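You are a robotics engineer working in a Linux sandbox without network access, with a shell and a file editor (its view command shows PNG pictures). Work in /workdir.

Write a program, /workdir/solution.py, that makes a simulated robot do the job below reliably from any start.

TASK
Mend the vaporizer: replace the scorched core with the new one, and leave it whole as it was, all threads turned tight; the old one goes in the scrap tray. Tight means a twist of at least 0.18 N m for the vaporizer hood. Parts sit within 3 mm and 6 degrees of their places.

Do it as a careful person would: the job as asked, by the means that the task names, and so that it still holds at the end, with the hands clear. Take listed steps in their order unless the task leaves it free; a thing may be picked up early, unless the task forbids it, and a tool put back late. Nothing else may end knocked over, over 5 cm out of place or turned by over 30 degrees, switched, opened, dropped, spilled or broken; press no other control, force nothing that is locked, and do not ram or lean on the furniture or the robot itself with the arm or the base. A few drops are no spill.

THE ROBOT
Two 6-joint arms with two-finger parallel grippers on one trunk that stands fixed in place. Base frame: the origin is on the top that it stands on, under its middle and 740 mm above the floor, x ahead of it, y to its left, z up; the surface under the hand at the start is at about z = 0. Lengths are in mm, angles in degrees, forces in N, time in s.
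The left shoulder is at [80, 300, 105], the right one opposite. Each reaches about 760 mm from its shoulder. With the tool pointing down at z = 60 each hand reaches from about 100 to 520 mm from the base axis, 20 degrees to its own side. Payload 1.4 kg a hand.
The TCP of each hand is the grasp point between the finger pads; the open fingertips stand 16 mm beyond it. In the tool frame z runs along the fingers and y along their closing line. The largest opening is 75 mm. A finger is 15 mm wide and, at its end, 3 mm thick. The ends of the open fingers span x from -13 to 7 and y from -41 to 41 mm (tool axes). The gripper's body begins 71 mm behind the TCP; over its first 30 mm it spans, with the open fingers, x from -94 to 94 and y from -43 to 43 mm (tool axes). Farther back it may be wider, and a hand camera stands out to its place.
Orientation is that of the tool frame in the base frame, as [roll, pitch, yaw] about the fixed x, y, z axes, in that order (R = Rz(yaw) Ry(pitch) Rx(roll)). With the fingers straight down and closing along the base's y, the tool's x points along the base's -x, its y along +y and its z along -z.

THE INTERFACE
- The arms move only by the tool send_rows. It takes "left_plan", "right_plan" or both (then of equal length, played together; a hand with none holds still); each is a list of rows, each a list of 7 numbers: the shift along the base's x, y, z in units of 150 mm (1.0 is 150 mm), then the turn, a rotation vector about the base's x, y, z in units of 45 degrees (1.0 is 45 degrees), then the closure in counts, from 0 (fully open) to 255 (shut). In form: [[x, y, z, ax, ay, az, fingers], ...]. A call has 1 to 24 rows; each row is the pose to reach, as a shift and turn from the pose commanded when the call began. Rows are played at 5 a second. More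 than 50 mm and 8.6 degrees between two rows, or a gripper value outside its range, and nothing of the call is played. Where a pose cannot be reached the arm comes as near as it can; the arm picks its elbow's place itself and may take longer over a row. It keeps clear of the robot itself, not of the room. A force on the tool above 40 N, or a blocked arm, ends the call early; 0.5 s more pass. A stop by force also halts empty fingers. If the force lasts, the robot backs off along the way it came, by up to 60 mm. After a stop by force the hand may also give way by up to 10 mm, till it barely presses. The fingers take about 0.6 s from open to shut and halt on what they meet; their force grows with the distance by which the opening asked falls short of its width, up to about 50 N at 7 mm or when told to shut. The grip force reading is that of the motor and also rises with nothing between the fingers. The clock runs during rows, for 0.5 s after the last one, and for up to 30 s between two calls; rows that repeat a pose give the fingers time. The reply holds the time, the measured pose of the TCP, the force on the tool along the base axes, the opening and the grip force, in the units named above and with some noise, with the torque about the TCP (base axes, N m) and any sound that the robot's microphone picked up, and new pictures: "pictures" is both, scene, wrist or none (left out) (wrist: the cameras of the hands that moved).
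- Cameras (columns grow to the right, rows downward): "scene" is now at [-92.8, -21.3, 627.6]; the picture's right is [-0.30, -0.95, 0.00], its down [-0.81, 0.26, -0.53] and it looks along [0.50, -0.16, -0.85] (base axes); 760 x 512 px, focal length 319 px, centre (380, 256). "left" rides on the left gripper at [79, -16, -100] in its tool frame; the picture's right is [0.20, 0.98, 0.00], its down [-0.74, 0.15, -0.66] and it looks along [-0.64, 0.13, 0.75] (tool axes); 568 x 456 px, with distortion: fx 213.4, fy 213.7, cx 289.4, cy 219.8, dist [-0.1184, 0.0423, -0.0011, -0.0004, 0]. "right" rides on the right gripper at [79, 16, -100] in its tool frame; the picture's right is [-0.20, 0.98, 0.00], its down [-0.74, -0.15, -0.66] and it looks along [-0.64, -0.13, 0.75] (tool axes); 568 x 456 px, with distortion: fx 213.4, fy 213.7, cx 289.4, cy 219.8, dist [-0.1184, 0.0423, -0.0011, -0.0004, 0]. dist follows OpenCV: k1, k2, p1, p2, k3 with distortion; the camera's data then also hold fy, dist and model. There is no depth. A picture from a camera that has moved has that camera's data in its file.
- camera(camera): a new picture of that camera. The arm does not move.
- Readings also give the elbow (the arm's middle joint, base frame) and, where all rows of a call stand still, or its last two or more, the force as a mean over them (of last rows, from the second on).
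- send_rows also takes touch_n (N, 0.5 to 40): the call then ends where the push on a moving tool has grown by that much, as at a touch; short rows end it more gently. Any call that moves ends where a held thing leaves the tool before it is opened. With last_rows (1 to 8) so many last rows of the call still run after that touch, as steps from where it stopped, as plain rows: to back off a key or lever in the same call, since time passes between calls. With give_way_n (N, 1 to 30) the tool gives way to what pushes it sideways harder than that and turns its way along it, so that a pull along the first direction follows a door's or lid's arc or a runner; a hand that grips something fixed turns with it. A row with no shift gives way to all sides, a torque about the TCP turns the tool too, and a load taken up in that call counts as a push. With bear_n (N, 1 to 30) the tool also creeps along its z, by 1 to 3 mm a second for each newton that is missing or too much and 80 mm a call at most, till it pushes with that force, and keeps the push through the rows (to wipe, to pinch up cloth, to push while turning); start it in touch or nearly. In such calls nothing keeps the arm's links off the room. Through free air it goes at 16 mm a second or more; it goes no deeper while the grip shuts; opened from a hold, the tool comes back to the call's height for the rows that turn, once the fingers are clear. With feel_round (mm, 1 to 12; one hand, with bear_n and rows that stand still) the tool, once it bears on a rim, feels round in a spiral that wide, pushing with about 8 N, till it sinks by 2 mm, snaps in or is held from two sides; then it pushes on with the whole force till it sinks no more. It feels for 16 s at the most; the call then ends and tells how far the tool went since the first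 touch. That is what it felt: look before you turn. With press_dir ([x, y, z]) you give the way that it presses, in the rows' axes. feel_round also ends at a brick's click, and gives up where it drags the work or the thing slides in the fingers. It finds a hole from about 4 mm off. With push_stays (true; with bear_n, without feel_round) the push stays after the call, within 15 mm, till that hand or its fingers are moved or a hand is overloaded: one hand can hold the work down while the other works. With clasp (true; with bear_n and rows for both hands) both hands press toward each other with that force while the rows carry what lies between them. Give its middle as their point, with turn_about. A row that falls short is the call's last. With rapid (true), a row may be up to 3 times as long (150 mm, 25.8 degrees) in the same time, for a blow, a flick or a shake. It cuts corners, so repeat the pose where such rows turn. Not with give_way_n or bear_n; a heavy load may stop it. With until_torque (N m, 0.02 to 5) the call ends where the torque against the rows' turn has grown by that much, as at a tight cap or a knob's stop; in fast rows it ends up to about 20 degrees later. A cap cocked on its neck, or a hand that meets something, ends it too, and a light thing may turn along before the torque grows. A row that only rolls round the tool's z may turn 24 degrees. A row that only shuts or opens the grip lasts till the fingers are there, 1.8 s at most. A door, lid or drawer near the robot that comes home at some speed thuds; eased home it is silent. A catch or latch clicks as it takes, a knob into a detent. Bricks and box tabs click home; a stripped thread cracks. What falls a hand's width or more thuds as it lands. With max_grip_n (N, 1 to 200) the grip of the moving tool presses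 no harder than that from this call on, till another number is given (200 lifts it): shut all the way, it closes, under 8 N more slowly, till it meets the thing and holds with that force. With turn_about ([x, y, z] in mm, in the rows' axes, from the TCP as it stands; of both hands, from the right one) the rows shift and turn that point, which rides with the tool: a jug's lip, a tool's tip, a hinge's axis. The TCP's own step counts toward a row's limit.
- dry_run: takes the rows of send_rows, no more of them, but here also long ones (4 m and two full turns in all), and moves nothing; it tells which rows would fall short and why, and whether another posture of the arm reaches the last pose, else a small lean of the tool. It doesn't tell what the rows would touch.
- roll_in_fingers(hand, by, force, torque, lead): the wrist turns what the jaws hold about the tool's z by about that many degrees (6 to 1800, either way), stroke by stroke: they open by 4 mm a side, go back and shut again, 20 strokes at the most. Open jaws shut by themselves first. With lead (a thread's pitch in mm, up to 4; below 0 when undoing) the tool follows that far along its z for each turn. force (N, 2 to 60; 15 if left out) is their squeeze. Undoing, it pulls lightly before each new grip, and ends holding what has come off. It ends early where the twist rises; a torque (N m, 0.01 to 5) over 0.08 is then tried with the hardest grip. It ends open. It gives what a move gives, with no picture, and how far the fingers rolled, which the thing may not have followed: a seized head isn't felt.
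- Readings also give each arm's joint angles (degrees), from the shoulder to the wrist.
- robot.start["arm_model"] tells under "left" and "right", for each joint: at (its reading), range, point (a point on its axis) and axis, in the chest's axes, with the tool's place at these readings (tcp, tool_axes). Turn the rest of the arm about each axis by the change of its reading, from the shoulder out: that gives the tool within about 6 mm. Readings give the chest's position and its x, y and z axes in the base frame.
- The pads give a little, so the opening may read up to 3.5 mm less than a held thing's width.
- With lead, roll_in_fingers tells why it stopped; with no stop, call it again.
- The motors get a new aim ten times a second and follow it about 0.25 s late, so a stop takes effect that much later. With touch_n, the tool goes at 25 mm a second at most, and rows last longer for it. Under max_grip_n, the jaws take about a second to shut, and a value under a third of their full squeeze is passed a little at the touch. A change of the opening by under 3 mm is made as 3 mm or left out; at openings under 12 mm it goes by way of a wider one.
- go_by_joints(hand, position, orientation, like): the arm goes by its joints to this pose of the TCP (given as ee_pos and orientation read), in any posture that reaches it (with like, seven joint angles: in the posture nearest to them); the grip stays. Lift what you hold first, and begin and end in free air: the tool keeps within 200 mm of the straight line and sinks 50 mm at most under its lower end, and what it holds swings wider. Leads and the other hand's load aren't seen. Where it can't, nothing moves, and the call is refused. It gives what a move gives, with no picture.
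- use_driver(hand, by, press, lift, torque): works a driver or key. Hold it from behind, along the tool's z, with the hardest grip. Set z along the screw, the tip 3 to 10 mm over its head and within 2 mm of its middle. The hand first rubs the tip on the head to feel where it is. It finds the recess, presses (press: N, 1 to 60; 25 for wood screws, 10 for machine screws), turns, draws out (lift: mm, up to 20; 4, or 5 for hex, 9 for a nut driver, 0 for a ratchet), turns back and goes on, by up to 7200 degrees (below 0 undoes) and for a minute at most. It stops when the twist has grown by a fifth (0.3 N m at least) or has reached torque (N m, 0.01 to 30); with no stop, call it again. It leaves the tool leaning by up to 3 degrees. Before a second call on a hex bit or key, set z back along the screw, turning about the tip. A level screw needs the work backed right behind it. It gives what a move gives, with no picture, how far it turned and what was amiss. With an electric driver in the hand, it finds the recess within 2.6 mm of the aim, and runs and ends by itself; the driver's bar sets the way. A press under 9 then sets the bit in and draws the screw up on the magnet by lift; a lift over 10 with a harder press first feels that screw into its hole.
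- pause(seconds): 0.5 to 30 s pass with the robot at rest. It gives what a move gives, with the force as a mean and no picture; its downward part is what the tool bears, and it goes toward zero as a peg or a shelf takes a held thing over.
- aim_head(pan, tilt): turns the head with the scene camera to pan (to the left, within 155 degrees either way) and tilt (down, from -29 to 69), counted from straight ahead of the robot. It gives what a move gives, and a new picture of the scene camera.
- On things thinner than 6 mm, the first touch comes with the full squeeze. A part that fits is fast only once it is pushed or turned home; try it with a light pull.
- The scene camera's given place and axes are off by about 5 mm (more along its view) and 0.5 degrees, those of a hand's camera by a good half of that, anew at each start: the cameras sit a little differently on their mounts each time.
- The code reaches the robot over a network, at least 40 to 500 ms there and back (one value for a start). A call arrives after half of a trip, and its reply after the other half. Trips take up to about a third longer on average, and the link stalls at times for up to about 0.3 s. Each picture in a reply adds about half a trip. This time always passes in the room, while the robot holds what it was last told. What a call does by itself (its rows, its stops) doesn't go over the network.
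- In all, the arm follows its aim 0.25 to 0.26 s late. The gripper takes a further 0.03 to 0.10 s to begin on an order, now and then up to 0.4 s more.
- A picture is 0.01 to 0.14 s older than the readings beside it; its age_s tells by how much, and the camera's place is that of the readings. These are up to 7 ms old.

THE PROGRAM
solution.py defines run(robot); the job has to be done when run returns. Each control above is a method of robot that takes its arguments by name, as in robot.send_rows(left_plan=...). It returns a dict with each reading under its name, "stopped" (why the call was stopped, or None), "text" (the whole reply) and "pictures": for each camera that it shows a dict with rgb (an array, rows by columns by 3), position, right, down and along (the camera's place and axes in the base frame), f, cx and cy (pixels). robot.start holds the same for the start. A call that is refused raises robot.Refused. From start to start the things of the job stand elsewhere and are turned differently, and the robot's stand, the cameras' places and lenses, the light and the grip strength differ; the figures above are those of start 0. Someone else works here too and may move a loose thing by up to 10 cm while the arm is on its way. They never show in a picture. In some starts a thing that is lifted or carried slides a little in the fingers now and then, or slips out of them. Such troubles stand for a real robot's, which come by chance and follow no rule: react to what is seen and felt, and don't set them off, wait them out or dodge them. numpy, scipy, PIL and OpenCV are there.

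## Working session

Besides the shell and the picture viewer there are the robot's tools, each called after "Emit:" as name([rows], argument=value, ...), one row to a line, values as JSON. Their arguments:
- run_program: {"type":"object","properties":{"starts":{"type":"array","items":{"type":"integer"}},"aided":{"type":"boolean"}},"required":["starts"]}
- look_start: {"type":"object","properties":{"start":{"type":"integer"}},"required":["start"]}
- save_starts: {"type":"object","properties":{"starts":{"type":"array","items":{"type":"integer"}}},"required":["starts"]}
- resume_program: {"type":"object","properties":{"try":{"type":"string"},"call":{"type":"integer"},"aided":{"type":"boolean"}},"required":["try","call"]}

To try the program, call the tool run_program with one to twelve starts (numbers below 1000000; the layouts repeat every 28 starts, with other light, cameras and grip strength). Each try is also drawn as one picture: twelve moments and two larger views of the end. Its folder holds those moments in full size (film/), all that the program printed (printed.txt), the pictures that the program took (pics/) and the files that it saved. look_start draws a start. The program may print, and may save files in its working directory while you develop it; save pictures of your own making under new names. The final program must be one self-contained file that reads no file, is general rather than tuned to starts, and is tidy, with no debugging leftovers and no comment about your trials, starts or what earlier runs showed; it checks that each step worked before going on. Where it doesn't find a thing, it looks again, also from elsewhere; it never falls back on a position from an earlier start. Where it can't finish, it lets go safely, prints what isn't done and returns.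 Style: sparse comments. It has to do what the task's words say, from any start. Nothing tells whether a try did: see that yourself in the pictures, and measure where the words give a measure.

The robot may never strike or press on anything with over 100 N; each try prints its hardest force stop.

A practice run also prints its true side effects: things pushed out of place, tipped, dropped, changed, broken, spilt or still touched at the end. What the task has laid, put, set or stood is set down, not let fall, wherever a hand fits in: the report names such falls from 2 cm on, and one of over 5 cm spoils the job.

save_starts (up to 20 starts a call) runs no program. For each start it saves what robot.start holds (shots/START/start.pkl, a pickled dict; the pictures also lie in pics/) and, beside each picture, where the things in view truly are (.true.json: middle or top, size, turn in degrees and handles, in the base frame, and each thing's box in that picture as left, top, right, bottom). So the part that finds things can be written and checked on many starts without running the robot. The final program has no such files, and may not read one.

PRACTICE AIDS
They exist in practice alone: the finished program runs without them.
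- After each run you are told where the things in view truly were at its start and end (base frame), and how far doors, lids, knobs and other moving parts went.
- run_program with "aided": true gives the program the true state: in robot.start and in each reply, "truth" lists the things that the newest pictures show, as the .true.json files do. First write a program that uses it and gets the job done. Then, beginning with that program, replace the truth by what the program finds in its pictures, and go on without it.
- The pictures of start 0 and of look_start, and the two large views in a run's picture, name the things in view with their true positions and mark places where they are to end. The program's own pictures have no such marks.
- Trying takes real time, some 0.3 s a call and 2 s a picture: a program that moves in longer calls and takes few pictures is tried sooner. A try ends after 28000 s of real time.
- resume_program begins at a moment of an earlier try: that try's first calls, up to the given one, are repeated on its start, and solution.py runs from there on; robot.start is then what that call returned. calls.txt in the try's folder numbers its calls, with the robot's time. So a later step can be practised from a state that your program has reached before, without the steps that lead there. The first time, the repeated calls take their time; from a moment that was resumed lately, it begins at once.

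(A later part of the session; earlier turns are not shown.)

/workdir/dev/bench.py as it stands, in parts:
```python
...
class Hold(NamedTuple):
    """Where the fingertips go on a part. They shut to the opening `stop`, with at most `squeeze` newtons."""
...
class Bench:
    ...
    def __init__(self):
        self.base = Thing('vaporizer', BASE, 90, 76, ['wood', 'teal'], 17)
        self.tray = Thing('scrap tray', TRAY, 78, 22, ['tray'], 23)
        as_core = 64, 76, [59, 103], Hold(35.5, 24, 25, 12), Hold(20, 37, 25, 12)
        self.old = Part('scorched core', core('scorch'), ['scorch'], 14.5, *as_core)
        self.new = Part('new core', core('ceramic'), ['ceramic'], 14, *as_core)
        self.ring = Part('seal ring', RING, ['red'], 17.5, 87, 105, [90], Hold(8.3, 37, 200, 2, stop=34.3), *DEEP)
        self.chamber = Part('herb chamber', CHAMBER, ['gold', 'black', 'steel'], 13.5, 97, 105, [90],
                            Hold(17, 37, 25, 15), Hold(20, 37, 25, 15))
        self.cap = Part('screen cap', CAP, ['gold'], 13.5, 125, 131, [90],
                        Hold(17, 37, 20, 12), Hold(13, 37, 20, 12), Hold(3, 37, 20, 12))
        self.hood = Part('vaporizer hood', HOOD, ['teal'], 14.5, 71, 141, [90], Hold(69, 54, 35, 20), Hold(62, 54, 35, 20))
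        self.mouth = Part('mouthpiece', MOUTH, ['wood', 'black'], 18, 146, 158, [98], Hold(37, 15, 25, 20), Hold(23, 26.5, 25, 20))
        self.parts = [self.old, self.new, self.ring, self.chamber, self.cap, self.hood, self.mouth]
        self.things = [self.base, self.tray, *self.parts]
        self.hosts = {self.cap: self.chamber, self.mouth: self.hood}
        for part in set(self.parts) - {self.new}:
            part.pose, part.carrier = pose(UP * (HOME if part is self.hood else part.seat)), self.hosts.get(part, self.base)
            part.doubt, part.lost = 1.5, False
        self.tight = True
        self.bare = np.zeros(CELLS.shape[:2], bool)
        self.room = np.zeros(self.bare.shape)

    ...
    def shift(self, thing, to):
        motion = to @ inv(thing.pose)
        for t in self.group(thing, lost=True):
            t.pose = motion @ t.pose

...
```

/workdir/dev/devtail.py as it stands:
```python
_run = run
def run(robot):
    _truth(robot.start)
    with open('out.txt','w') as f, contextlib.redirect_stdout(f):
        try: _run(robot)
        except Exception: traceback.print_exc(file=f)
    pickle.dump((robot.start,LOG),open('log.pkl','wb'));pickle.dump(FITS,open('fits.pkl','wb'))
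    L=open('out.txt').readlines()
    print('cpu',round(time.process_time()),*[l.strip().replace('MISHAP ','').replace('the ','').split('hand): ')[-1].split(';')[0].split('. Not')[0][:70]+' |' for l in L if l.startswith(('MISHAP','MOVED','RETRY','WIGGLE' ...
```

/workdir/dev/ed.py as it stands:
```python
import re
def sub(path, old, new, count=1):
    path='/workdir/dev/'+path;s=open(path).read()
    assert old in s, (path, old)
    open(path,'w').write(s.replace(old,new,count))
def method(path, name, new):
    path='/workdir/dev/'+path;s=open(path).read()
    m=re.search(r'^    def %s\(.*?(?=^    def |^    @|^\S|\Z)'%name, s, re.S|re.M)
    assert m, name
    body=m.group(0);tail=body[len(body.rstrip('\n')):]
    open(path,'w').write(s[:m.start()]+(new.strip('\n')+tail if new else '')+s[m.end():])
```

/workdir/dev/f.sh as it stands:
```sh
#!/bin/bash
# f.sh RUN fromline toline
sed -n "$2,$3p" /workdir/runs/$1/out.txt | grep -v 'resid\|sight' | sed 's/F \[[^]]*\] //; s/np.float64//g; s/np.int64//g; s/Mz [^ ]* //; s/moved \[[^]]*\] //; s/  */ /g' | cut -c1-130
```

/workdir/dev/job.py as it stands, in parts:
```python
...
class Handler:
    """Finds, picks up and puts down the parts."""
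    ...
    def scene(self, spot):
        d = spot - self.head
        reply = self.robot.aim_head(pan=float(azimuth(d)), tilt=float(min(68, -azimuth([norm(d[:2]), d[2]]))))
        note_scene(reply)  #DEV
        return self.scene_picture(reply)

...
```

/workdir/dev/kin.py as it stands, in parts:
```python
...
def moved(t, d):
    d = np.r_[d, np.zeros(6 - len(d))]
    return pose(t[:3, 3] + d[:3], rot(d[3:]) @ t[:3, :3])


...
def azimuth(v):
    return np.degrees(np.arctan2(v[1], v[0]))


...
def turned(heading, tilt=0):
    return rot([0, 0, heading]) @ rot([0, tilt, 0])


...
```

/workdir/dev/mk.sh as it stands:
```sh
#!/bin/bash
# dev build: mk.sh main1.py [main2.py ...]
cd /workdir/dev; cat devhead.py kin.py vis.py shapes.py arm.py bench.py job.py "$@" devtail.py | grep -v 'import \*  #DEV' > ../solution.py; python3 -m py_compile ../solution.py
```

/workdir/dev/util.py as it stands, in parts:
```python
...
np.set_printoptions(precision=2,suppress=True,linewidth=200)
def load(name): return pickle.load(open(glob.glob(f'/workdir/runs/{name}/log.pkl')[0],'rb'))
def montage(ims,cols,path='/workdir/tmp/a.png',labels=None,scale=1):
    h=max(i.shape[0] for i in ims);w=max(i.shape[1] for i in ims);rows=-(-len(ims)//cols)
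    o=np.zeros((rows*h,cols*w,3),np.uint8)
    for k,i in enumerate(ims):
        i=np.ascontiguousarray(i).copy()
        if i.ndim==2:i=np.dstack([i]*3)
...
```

Emit:
run_program(starts=[233,235,236,237,238,239,241,243,244,246,247,251], aided=true)

```text
start 233: the program ran to its end; ended at 780 s after 240 calls; force stops 0; side effects: none; picture: runs/039_start233/film.png
truly, at the start (base frame, mm): desk vaporizer middle [305.0, -175.0, 38.0], turned -148.0 degrees; new core middle [394.0, -336.0, 20.0], turned -81.0 degrees; mouthpiece middle [305.0, -175.0, 173.0], turned -148.0 degrees; vaporizer hood middle [305.0, -175.0, 110.0], turned -148.0 degrees; scrap tray inside top [341.0, -503.0, 4.0], turned 113.0 degrees; scrap tray middle [341.0, -503.0, 11.0], turned 113.0 degrees; leaflet middle [605.0, -122.0, 133.0], turned -84.0 degrees; tissue box middle [670.0, -530.0, 63.0], turned -71.0 degrees
truly, at the end (base frame, mm): desk vaporizer middle [305.0, -175.0, 38.0], turned -148.0 degrees; mouthpiece middle [306.0, -175.0, 173.0], turned -153.0 degrees; vaporizer hood middle [305.0, -175.0, 110.0], turned -124.0 degrees; scorched core middle [342.0, -507.0, 23.0], turned -87.0 degrees; scrap tray inside top [341.0, -503.0, 4.0], turned 113.0 degrees; scrap tray middle [341.0, -503.0, 11.0], turned 113.0 degrees
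cpu 119 DROP chamber aside [  -2. -132.   35.] | injected | DROP core tray [  60. -109.   40.] | injected | fingers missed mouthpiece | DONE |

start 235: the program ran to its end; ended at 832 s after 260 calls; force stops 0; side effects: none; picture: runs/039_start235/film.png
truly, at the start (base frame, mm): desk vaporizer middle [293.0, -172.0, 38.0], turned -41.0 degrees; new core middle [274.0, -307.0, 20.0], turned -104.0 degrees; mouthpiece middle [293.0, -172.0, 173.0], turned -41.0 degrees; vaporizer hood middle [293.0, -172.0, 110.0], turned -41.0 degrees; scrap tray inside top [344.0, -490.0, 4.0], turned 53.0 degrees; scrap tray middle [344.0, -490.0, 11.0], turned 53.0 degrees; leaflet middle [590.0, 15.0, 133.0], turned -94.0 degrees; tissue box middle [670.0, -530.0, 63.0], turned -71.0 degrees
truly, at the end (base frame, mm): desk vaporizer middle [293.0, -172.0, 38.0], turned -41.0 degrees; mouthpiece middle [293.0, -172.0, 173.0], turned -41.0 degrees; vaporizer hood middle [293.0, -172.0, 110.0], turned -14.0 degrees; scorched core middle [345.0, -491.0, 24.0], turned -104.0 degrees; scrap tray inside top [344.0, -490.0, 4.0], turned 53.0 degrees; scrap tray middle [344.0, -490.0, 11.0], turned 53.0 degrees; leaflet middle [590.0, 15.0, 133.0], turned -94.0 degrees
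cpu 142 DROP chamber aside [  96. -100.   39.] | injected | DROP core seat [ 6.  1. 80.] | injected | DONE |

start 236: the program ran to its end; ended at 841 s after 278 calls; force stops 0; side effects: none; picture: runs/039_start236/film.png
truly, at the start (base frame, mm): desk vaporizer middle [283.0, -93.0, 38.0], turned -109.0 degrees; new core middle [184.0, -340.0, 20.0], turned -18.0 degrees; mouthpiece middle [283.0, -93.0, 173.0], turned -109.0 degrees; vaporizer hood middle [283.0, -93.0, 110.0], turned -109.0 degrees; scrap tray inside top [405.0, -281.0, 4.0], turned -85.0 degrees; scrap tray middle [405.0, -281.0, 11.0], turned -85.0 degrees; leaflet middle [537.0, 283.0, 133.0], turned -83.0 degrees; tissue box middle [670.0, -330.0, 63.0], turned -71.0 degrees; vape box middle [670.0, -540.0, 11.0], turned -56.0 degrees
truly, at the end (base frame, mm): desk vaporizer middle [283.0, -93.0, 38.0], turned -109.0 degrees; mouthpiece middle [283.0, -93.0, 173.0], turned -166.0 degrees; vaporizer hood middle [283.0, -93.0, 110.0], turned -79.0 degrees; scorched core middle [403.0, -271.0, 22.0], turned -87.0 degrees; scrap tray inside top [405.0, -281.0, 4.0], turned -85.0 degrees; leaflet middle [537.0, 283.0, 133.0], turned -83.0 degrees; scrap tray middle [405.0, -281.0, 11.0], turned -85.0 degrees
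cpu 163 DROP core tray [ 76. -69.  54.] | injected | DROP ring seat [ 3.  1. 52.] | injected | WIGGLE mouthpiece 2.5 | DONE |

start 237: the program ran to its end; ended at 891 s after 297 calls; force stops 0; side effects: none; picture: runs/039_start237/film.png
truly, at the start (base frame, mm): desk vaporizer middle [317.0, -137.0, 38.0], turned -51.0 degrees; new core middle [268.0, -311.0, 20.0], turned -159.0 degrees; mouthpiece middle [317.0, -137.0, 173.0], turned -51.0 degrees; vaporizer hood middle [317.0, -137.0, 110.0], turned -51.0 degrees; scrap tray inside top [487.0, -389.0, 4.0], turned -97.0 degrees; scrap tray middle [487.0, -389.0, 11.0], turned -97.0 degrees; leaflet middle [519.0, 208.0, 133.0], turned -70.0 degrees; tissue box middle [670.0, -330.0, 63.0], turned -71.0 degrees; vape box middle [670.0, -540.0, 11.0], turned -56.0 degrees
truly, at the end (base frame, mm): desk vaporizer middle [317.0, -137.0, 38.0], turned -51.0 degrees; mouthpiece middle [317.0, -137.0, 173.0], turned -56.0 degrees; vaporizer hood middle [317.0, -137.0, 110.0], turned -23.0 degrees; scorched core middle [489.0, -388.0, 24.0], turned -91.0 degrees; scrap tray inside top [487.0, -389.0, 4.0], turned -96.0 degrees; leaflet middle [519.0, 208.0, 133.0], turned -70.0 degrees; scrap tray middle [487.0, -389.0, 11.0], turned -96.0 degrees
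cpu 146 DROP chamber aside [ 25. -46.  37.] | injected | something came along with part | DROP core tray [120. -95.  55.] | injected | WIGGLE mouthpiece 2.5 | DONE |

start 238: the program ran to its end; ended at 805 s after 250 calls; force stops 0; side effects: none; picture: runs/039_start238/film.png
truly, at the start (base frame, mm): desk vaporizer middle [246.0, -144.0, 38.0], turned -121.0 degrees; new core middle [453.0, -217.0, 20.0], turned -177.0 degrees; mouthpiece middle [246.0, -145.0, 173.0], turned -121.0 degrees; vaporizer hood middle [246.0, -144.0, 110.0], turned -121.0 degrees; scrap tray inside top [328.0, -433.0, 4.0], turned -153.0 degrees; scrap tray middle [328.0, -433.0, 11.0], turned -153.0 degrees; leaflet middle [554.0, 45.0, 133.0], turned -87.0 degrees; tissue box middle [670.0, -430.0, 63.0], turned -71.0 degrees
truly, at the end (base frame, mm): desk vaporizer middle [246.0, -143.0, 38.0], turned -120.0 degrees; new core middle [247.0, -142.0, 85.0], turned 162.0 degrees; seal ring middle [247.0, -143.0, 92.0], turned -120.0 degrees; herb chamber middle [246.0, -143.0, 114.0], turned -115.0 degrees; screen cap middle [742.0, -345.0, 19.0], turned -172.0 degrees; mouthpiece middle [350.0, -250.0, 27.0], turned -152.0 degrees; vaporizer hood middle [296.0, 2.0, 48.0], turned -77.0 degrees; scorched core middle [328.0, -435.0, 24.0], turned 176.0 degrees; scrap tray inside top [328.0, -433.0, 4.0], turned -153.0 degrees; scrap tray middle [328.0, -433.0, 11.0], turned -153.0 degrees; leaflet middle [554.0, 45.0, 133.0], turned -87.0 degrees
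cpu 197 DROP chamber aside [ 89. -43.  44.] | injected | DROP core seat [-111.   68.  117.] | injected | Stopped: screen cap is nowhere to be seen |

start 239: the program ran to its end; ended at 831 s after 274 calls; force stops 0; side effects: none; picture: runs/039_start239/film.png
truly, at the start (base frame, mm): desk vaporizer middle [341.0, -91.0, 38.0], turned -69.0 degrees; new core middle [256.0, -299.0, 20.0], turned 89.0 degrees; mouthpiece middle [341.0, -91.0, 173.0], turned -69.0 degrees; vaporizer hood middle [341.0, -91.0, 110.0], turned -69.0 degrees; scrap tray inside top [426.0, -326.0, 4.0], turned -89.0 degrees; scrap tray middle [426.0, -326.0, 11.0], turned -89.0 degrees; leaflet middle [566.0, 297.0, 133.0], turned -91.0 degrees; tissue box middle [670.0, -330.0, 63.0], turned -71.0 degrees; vape box middle [670.0, -540.0, 11.0], turned -56.0 degrees
truly, at the end (base frame, mm): desk vaporizer middle [340.0, -91.0, 38.0], turned -69.0 degrees; mouthpiece middle [341.0, -92.0, 173.0], turned -85.0 degrees; vaporizer hood middle [340.0, -91.0, 110.0], turned -46.0 degrees; scorched core middle [425.0, -326.0, 24.0], turned -50.0 degrees; scrap tray inside top [426.0, -326.0, 4.0], turned -89.0 degrees; leaflet middle [566.0, 297.0, 133.0], turned -91.0 degrees; scrap tray middle [426.0, -326.0, 11.0], turned -89.0 degrees
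cpu 105 something came along with part | DROP core tray [  71. -104.   38.] | injected | DROP chamber seat [ 5.  2. 92.] | injected | fingers missed mouthpiece | DONE |

start 241: the program ran to its end; ended at 725 s after 254 calls; force stops 0; side effects: none; picture: runs/039_start241/film.png
truly, at the start (base frame, mm): desk vaporizer middle [349.0, -135.0, 38.0], turned -107.0 degrees; new core middle [439.0, -521.0, 20.0], turned 63.0 degrees; mouthpiece middle [349.0, -136.0, 173.0], turned -107.0 degrees; vaporizer hood middle [349.0, -135.0, 110.0], turned -107.0 degrees; scrap tray inside top [262.0, -385.0, 4.0], turned 27.0 degrees; scrap tray middle [262.0, -385.0, 11.0], turned 27.0 degrees; leaflet middle [590.0, -6.0, 133.0], turned -91.0 degrees; tissue box middle [670.0, -530.0, 63.0], turned -71.0 degrees
truly, at the end (base frame, mm): desk vaporizer middle [349.0, -135.0, 38.0], turned -107.0 degrees; mouthpiece middle [349.0, -135.0, 173.0], turned -105.0 degrees; vaporizer hood middle [349.0, -135.0, 110.0], turned -78.0 degrees; scorched core middle [262.0, -388.0, 24.0], turned -162.0 degrees; scrap tray inside top [262.0, -385.0, 4.0], turned 27.0 degrees; scrap tray middle [262.0, -385.0, 11.0], turned 27.0 degrees; leaflet middle [590.0, -6.0, 133.0], turned -91.0 degrees
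cpu 88 DROP core seat [ -1.  -0. 107.] | injected | DROP ring seat [ 1.  1. 58.] | injected | DONE |

start 243: the program ran to its end; ended at 971 s after 285 calls; force stops 0; side effects: none; picture: runs/039_start243/film.png
truly, at the start (base frame, mm): desk vaporizer middle [294.0, -165.0, 38.0], turned -123.0 degrees; new core middle [451.0, -136.0, 20.0], turned -81.0 degrees; mouthpiece middle [293.0, -165.0, 173.0], turned -123.0 degrees; vaporizer hood middle [294.0, -165.0, 110.0], turned -123.0 degrees; scrap tray inside top [372.0, -387.0, 4.0], turned 70.0 degrees; scrap tray middle [372.0, -387.0, 11.0], turned 70.0 degrees; leaflet middle [541.0, 148.0, 133.0], turned -81.0 degrees; tissue box middle [670.0, -430.0, 63.0], turned -71.0 degrees
truly, at the end (base frame, mm): desk vaporizer middle [292.0, -165.0, 38.0], turned -125.0 degrees; new core middle [292.0, -165.0, 85.0], turned -76.0 degrees; mouthpiece middle [292.0, -165.0, 173.0], turned -162.0 degrees; vaporizer hood middle [292.0, -165.0, 110.0], turned -97.0 degrees; scorched core middle [371.0, -388.0, 24.0], turned -108.0 degrees; scrap tray inside top [372.0, -387.0, 4.0], turned 70.0 degrees; leaflet middle [541.0, 148.0, 133.0], turned -81.0 degrees; scrap tray middle [372.0, -387.0, 11.0], turned 70.0 degrees
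cpu 191 DROP chamber aside [ 45. -63.  80.] | injected | DROP core tray [ 47. -54.  38.] | injected | DONE |

start 244: the program ran to its end; ended at 711 s after 236 calls; force stops 0; side effects: none; picture: runs/039_start244/film.png
truly, at the start (base frame, mm): desk vaporizer middle [337.0, -125.0, 38.0], turned -143.0 degrees; new core middle [433.0, -318.0, 20.0], turned 87.0 degrees; mouthpiece middle [337.0, -125.0, 173.0], turned -143.0 degrees; vaporizer hood middle [337.0, -125.0, 110.0], turned -143.0 degrees; leaflet middle [591.0, 107.0, 133.0], turned -91.0 degrees; scrap tray middle [184.0, -427.0, 11.0], turned -153.0 degrees; tissue box middle [670.0, -430.0, 63.0], turned -71.0 degrees
truly, at the end (base frame, mm): desk vaporizer middle [337.0, -125.0, 38.0], turned -143.0 degrees; mouthpiece middle [336.0, -125.0, 173.0], turned -141.0 degrees; vaporizer hood middle [337.0, -125.0, 110.0], turned -118.0 degrees; scorched core middle [185.0, -430.0, 24.0], turned 116.0 degrees; scrap tray inside top [184.0, -427.0, 4.0], turned -153.0 degrees; scrap tray middle [184.0, -427.0, 11.0], turned -153.0 degrees; leaflet middle [591.0, 107.0, 133.0], turned -91.0 degrees
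cpu 110 DROP chamber aside [ 56. -42.  37.] | injected | DROP chamber seat [ 5.  1. 73.] | injected | DONE |

start 246: the program ran to its end; ended at 834 s after 271 calls; force stops 0; side effects: none; picture: runs/039_start246/film.png
truly, at the start (base frame, mm): desk vaporizer middle [305.0, -193.0, 38.0], turned -89.0 degrees; new core middle [397.0, -63.0, 20.0], turned -74.0 degrees; mouthpiece middle [305.0, -193.0, 173.0], turned -89.0 degrees; vaporizer hood middle [305.0, -193.0, 110.0], turned -89.0 degrees; scrap tray inside top [373.0, -370.0, 4.0], turned -33.0 degrees; scrap tray middle [373.0, -370.0, 11.0], turned -33.0 degrees; tissue box middle [670.0, -430.0, 63.0], turned -71.0 degrees; leaflet middle [572.0, 19.0, 133.0], turned -94.0 degrees
truly, at the end (base frame, mm): desk vaporizer middle [305.0, -193.0, 38.0], turned -90.0 degrees; mouthpiece middle [305.0, -192.0, 173.0], turned -92.0 degrees; vaporizer hood middle [305.0, -193.0, 110.0], turned -64.0 degrees; scorched core middle [375.0, -371.0, 24.0], turned -126.0 degrees; scrap tray inside top [373.0, -370.0, 4.0], turned -33.0 degrees; scrap tray middle [373.0, -370.0, 11.0], turned -33.0 degrees; leaflet middle [572.0, 19.0, 133.0], turned -94.0 degrees
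cpu 134 fingers missed mouthpiece | DROP chamber aside [ 71. -21.  39.] | injected | DROP chamber seat [  1.  -2. 134.] | injected | DONE |

start 247: the program ran to its end; ended at 701 s after 239 calls; force stops 0; side effects: none; picture: runs/039_start247/film.png
truly, at the start (base frame, mm): desk vaporizer middle [207.0, -99.0, 38.0], turned -121.0 degrees; new core middle [340.0, -45.0, 20.0], turned 98.0 degrees; mouthpiece middle [207.0, -99.0, 173.0], turned -121.0 degrees; vaporizer hood middle [207.0, -99.0, 110.0], turned -121.0 degrees; scrap tray inside top [470.0, -389.0, 4.0], turned -103.0 degrees; scrap tray middle [470.0, -389.0, 11.0], turned -103.0 degrees; leaflet middle [606.0, 123.0, 133.0], turned -102.0 degrees; tissue box middle [670.0, -330.0, 63.0], turned -71.0 degrees; vape box middle [670.0, -540.0, 11.0], turned -56.0 degrees
truly, at the end (base frame, mm): desk vaporizer middle [207.0, -99.0, 38.0], turned -121.0 degrees; mouthpiece middle [206.0, -99.0, 173.0], turned -121.0 degrees; vaporizer hood middle [207.0, -99.0, 110.0], turned -92.0 degrees; scorched core middle [471.0, -389.0, 24.0], turned 169.0 degrees; scrap tray inside top [470.0, -389.0, 4.0], turned -103.0 degrees; leaflet middle [606.0, 123.0, 133.0], turned -102.0 degrees; scrap tray middle [470.0, -389.0, 11.0], turned -103.0 degrees
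cpu 101 DROP core seat [-71. -20. 113.] | injected | DROP ring seat [ 2.  2. 51.] | injected | DONE |

start 251: the program ran to its end; ended at 692 s after 237 calls; force stops 0; side effects: none; picture: runs/039_start251/film.png
truly, at the start (base frame, mm): desk vaporizer middle [316.0, 325.0, 38.0], turned -75.0 degrees; new core middle [349.0, 149.0, 20.0], turned 169.0 degrees; mouthpiece middle [316.0, 325.0, 173.0], turned -75.0 degrees; vaporizer hood middle [316.0, 325.0, 110.0], turned -75.0 degrees; scrap tray inside top [385.0, -134.0, 4.0], turned -66.0 degrees; scrap tray middle [385.0, -134.0, 11.0], turned -66.0 degrees; leaflet middle [553.0, 492.0, 133.0], turned -89.0 degrees; vape box middle [670.0, -240.0, 11.0], turned -56.0 degrees; tissue box middle [670.0, -30.0, 63.0], turned -71.0 degrees; flower tin middle [670.0, -590.0, 23.0], turned -125.0 degrees
truly, at the end (base frame, mm): desk vaporizer middle [316.0, 325.0, 38.0], turned -75.0 degrees; mouthpiece middle [316.0, 325.0, 173.0], turned -74.0 degrees; vaporizer hood middle [316.0, 325.0, 110.0], turned -45.0 degrees; scorched core middle [388.0, -139.0, 24.0], turned -129.0 degrees; scrap tray inside top [385.0, -134.0, 4.0], turned -66.0 degrees; leaflet middle [553.0, 492.0, 133.0], turned -89.0 degrees; scrap tray middle [385.0, -134.0, 11.0], turned -66.0 degrees; aroma pod middle [385.0, -785.0, 24.0], turned -90.0 degrees
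cpu 91 DROP core tray [ 52. -44.  65.] | injected | DROP ring seat [ 1. -1. 32.] | injected | DONE |
```

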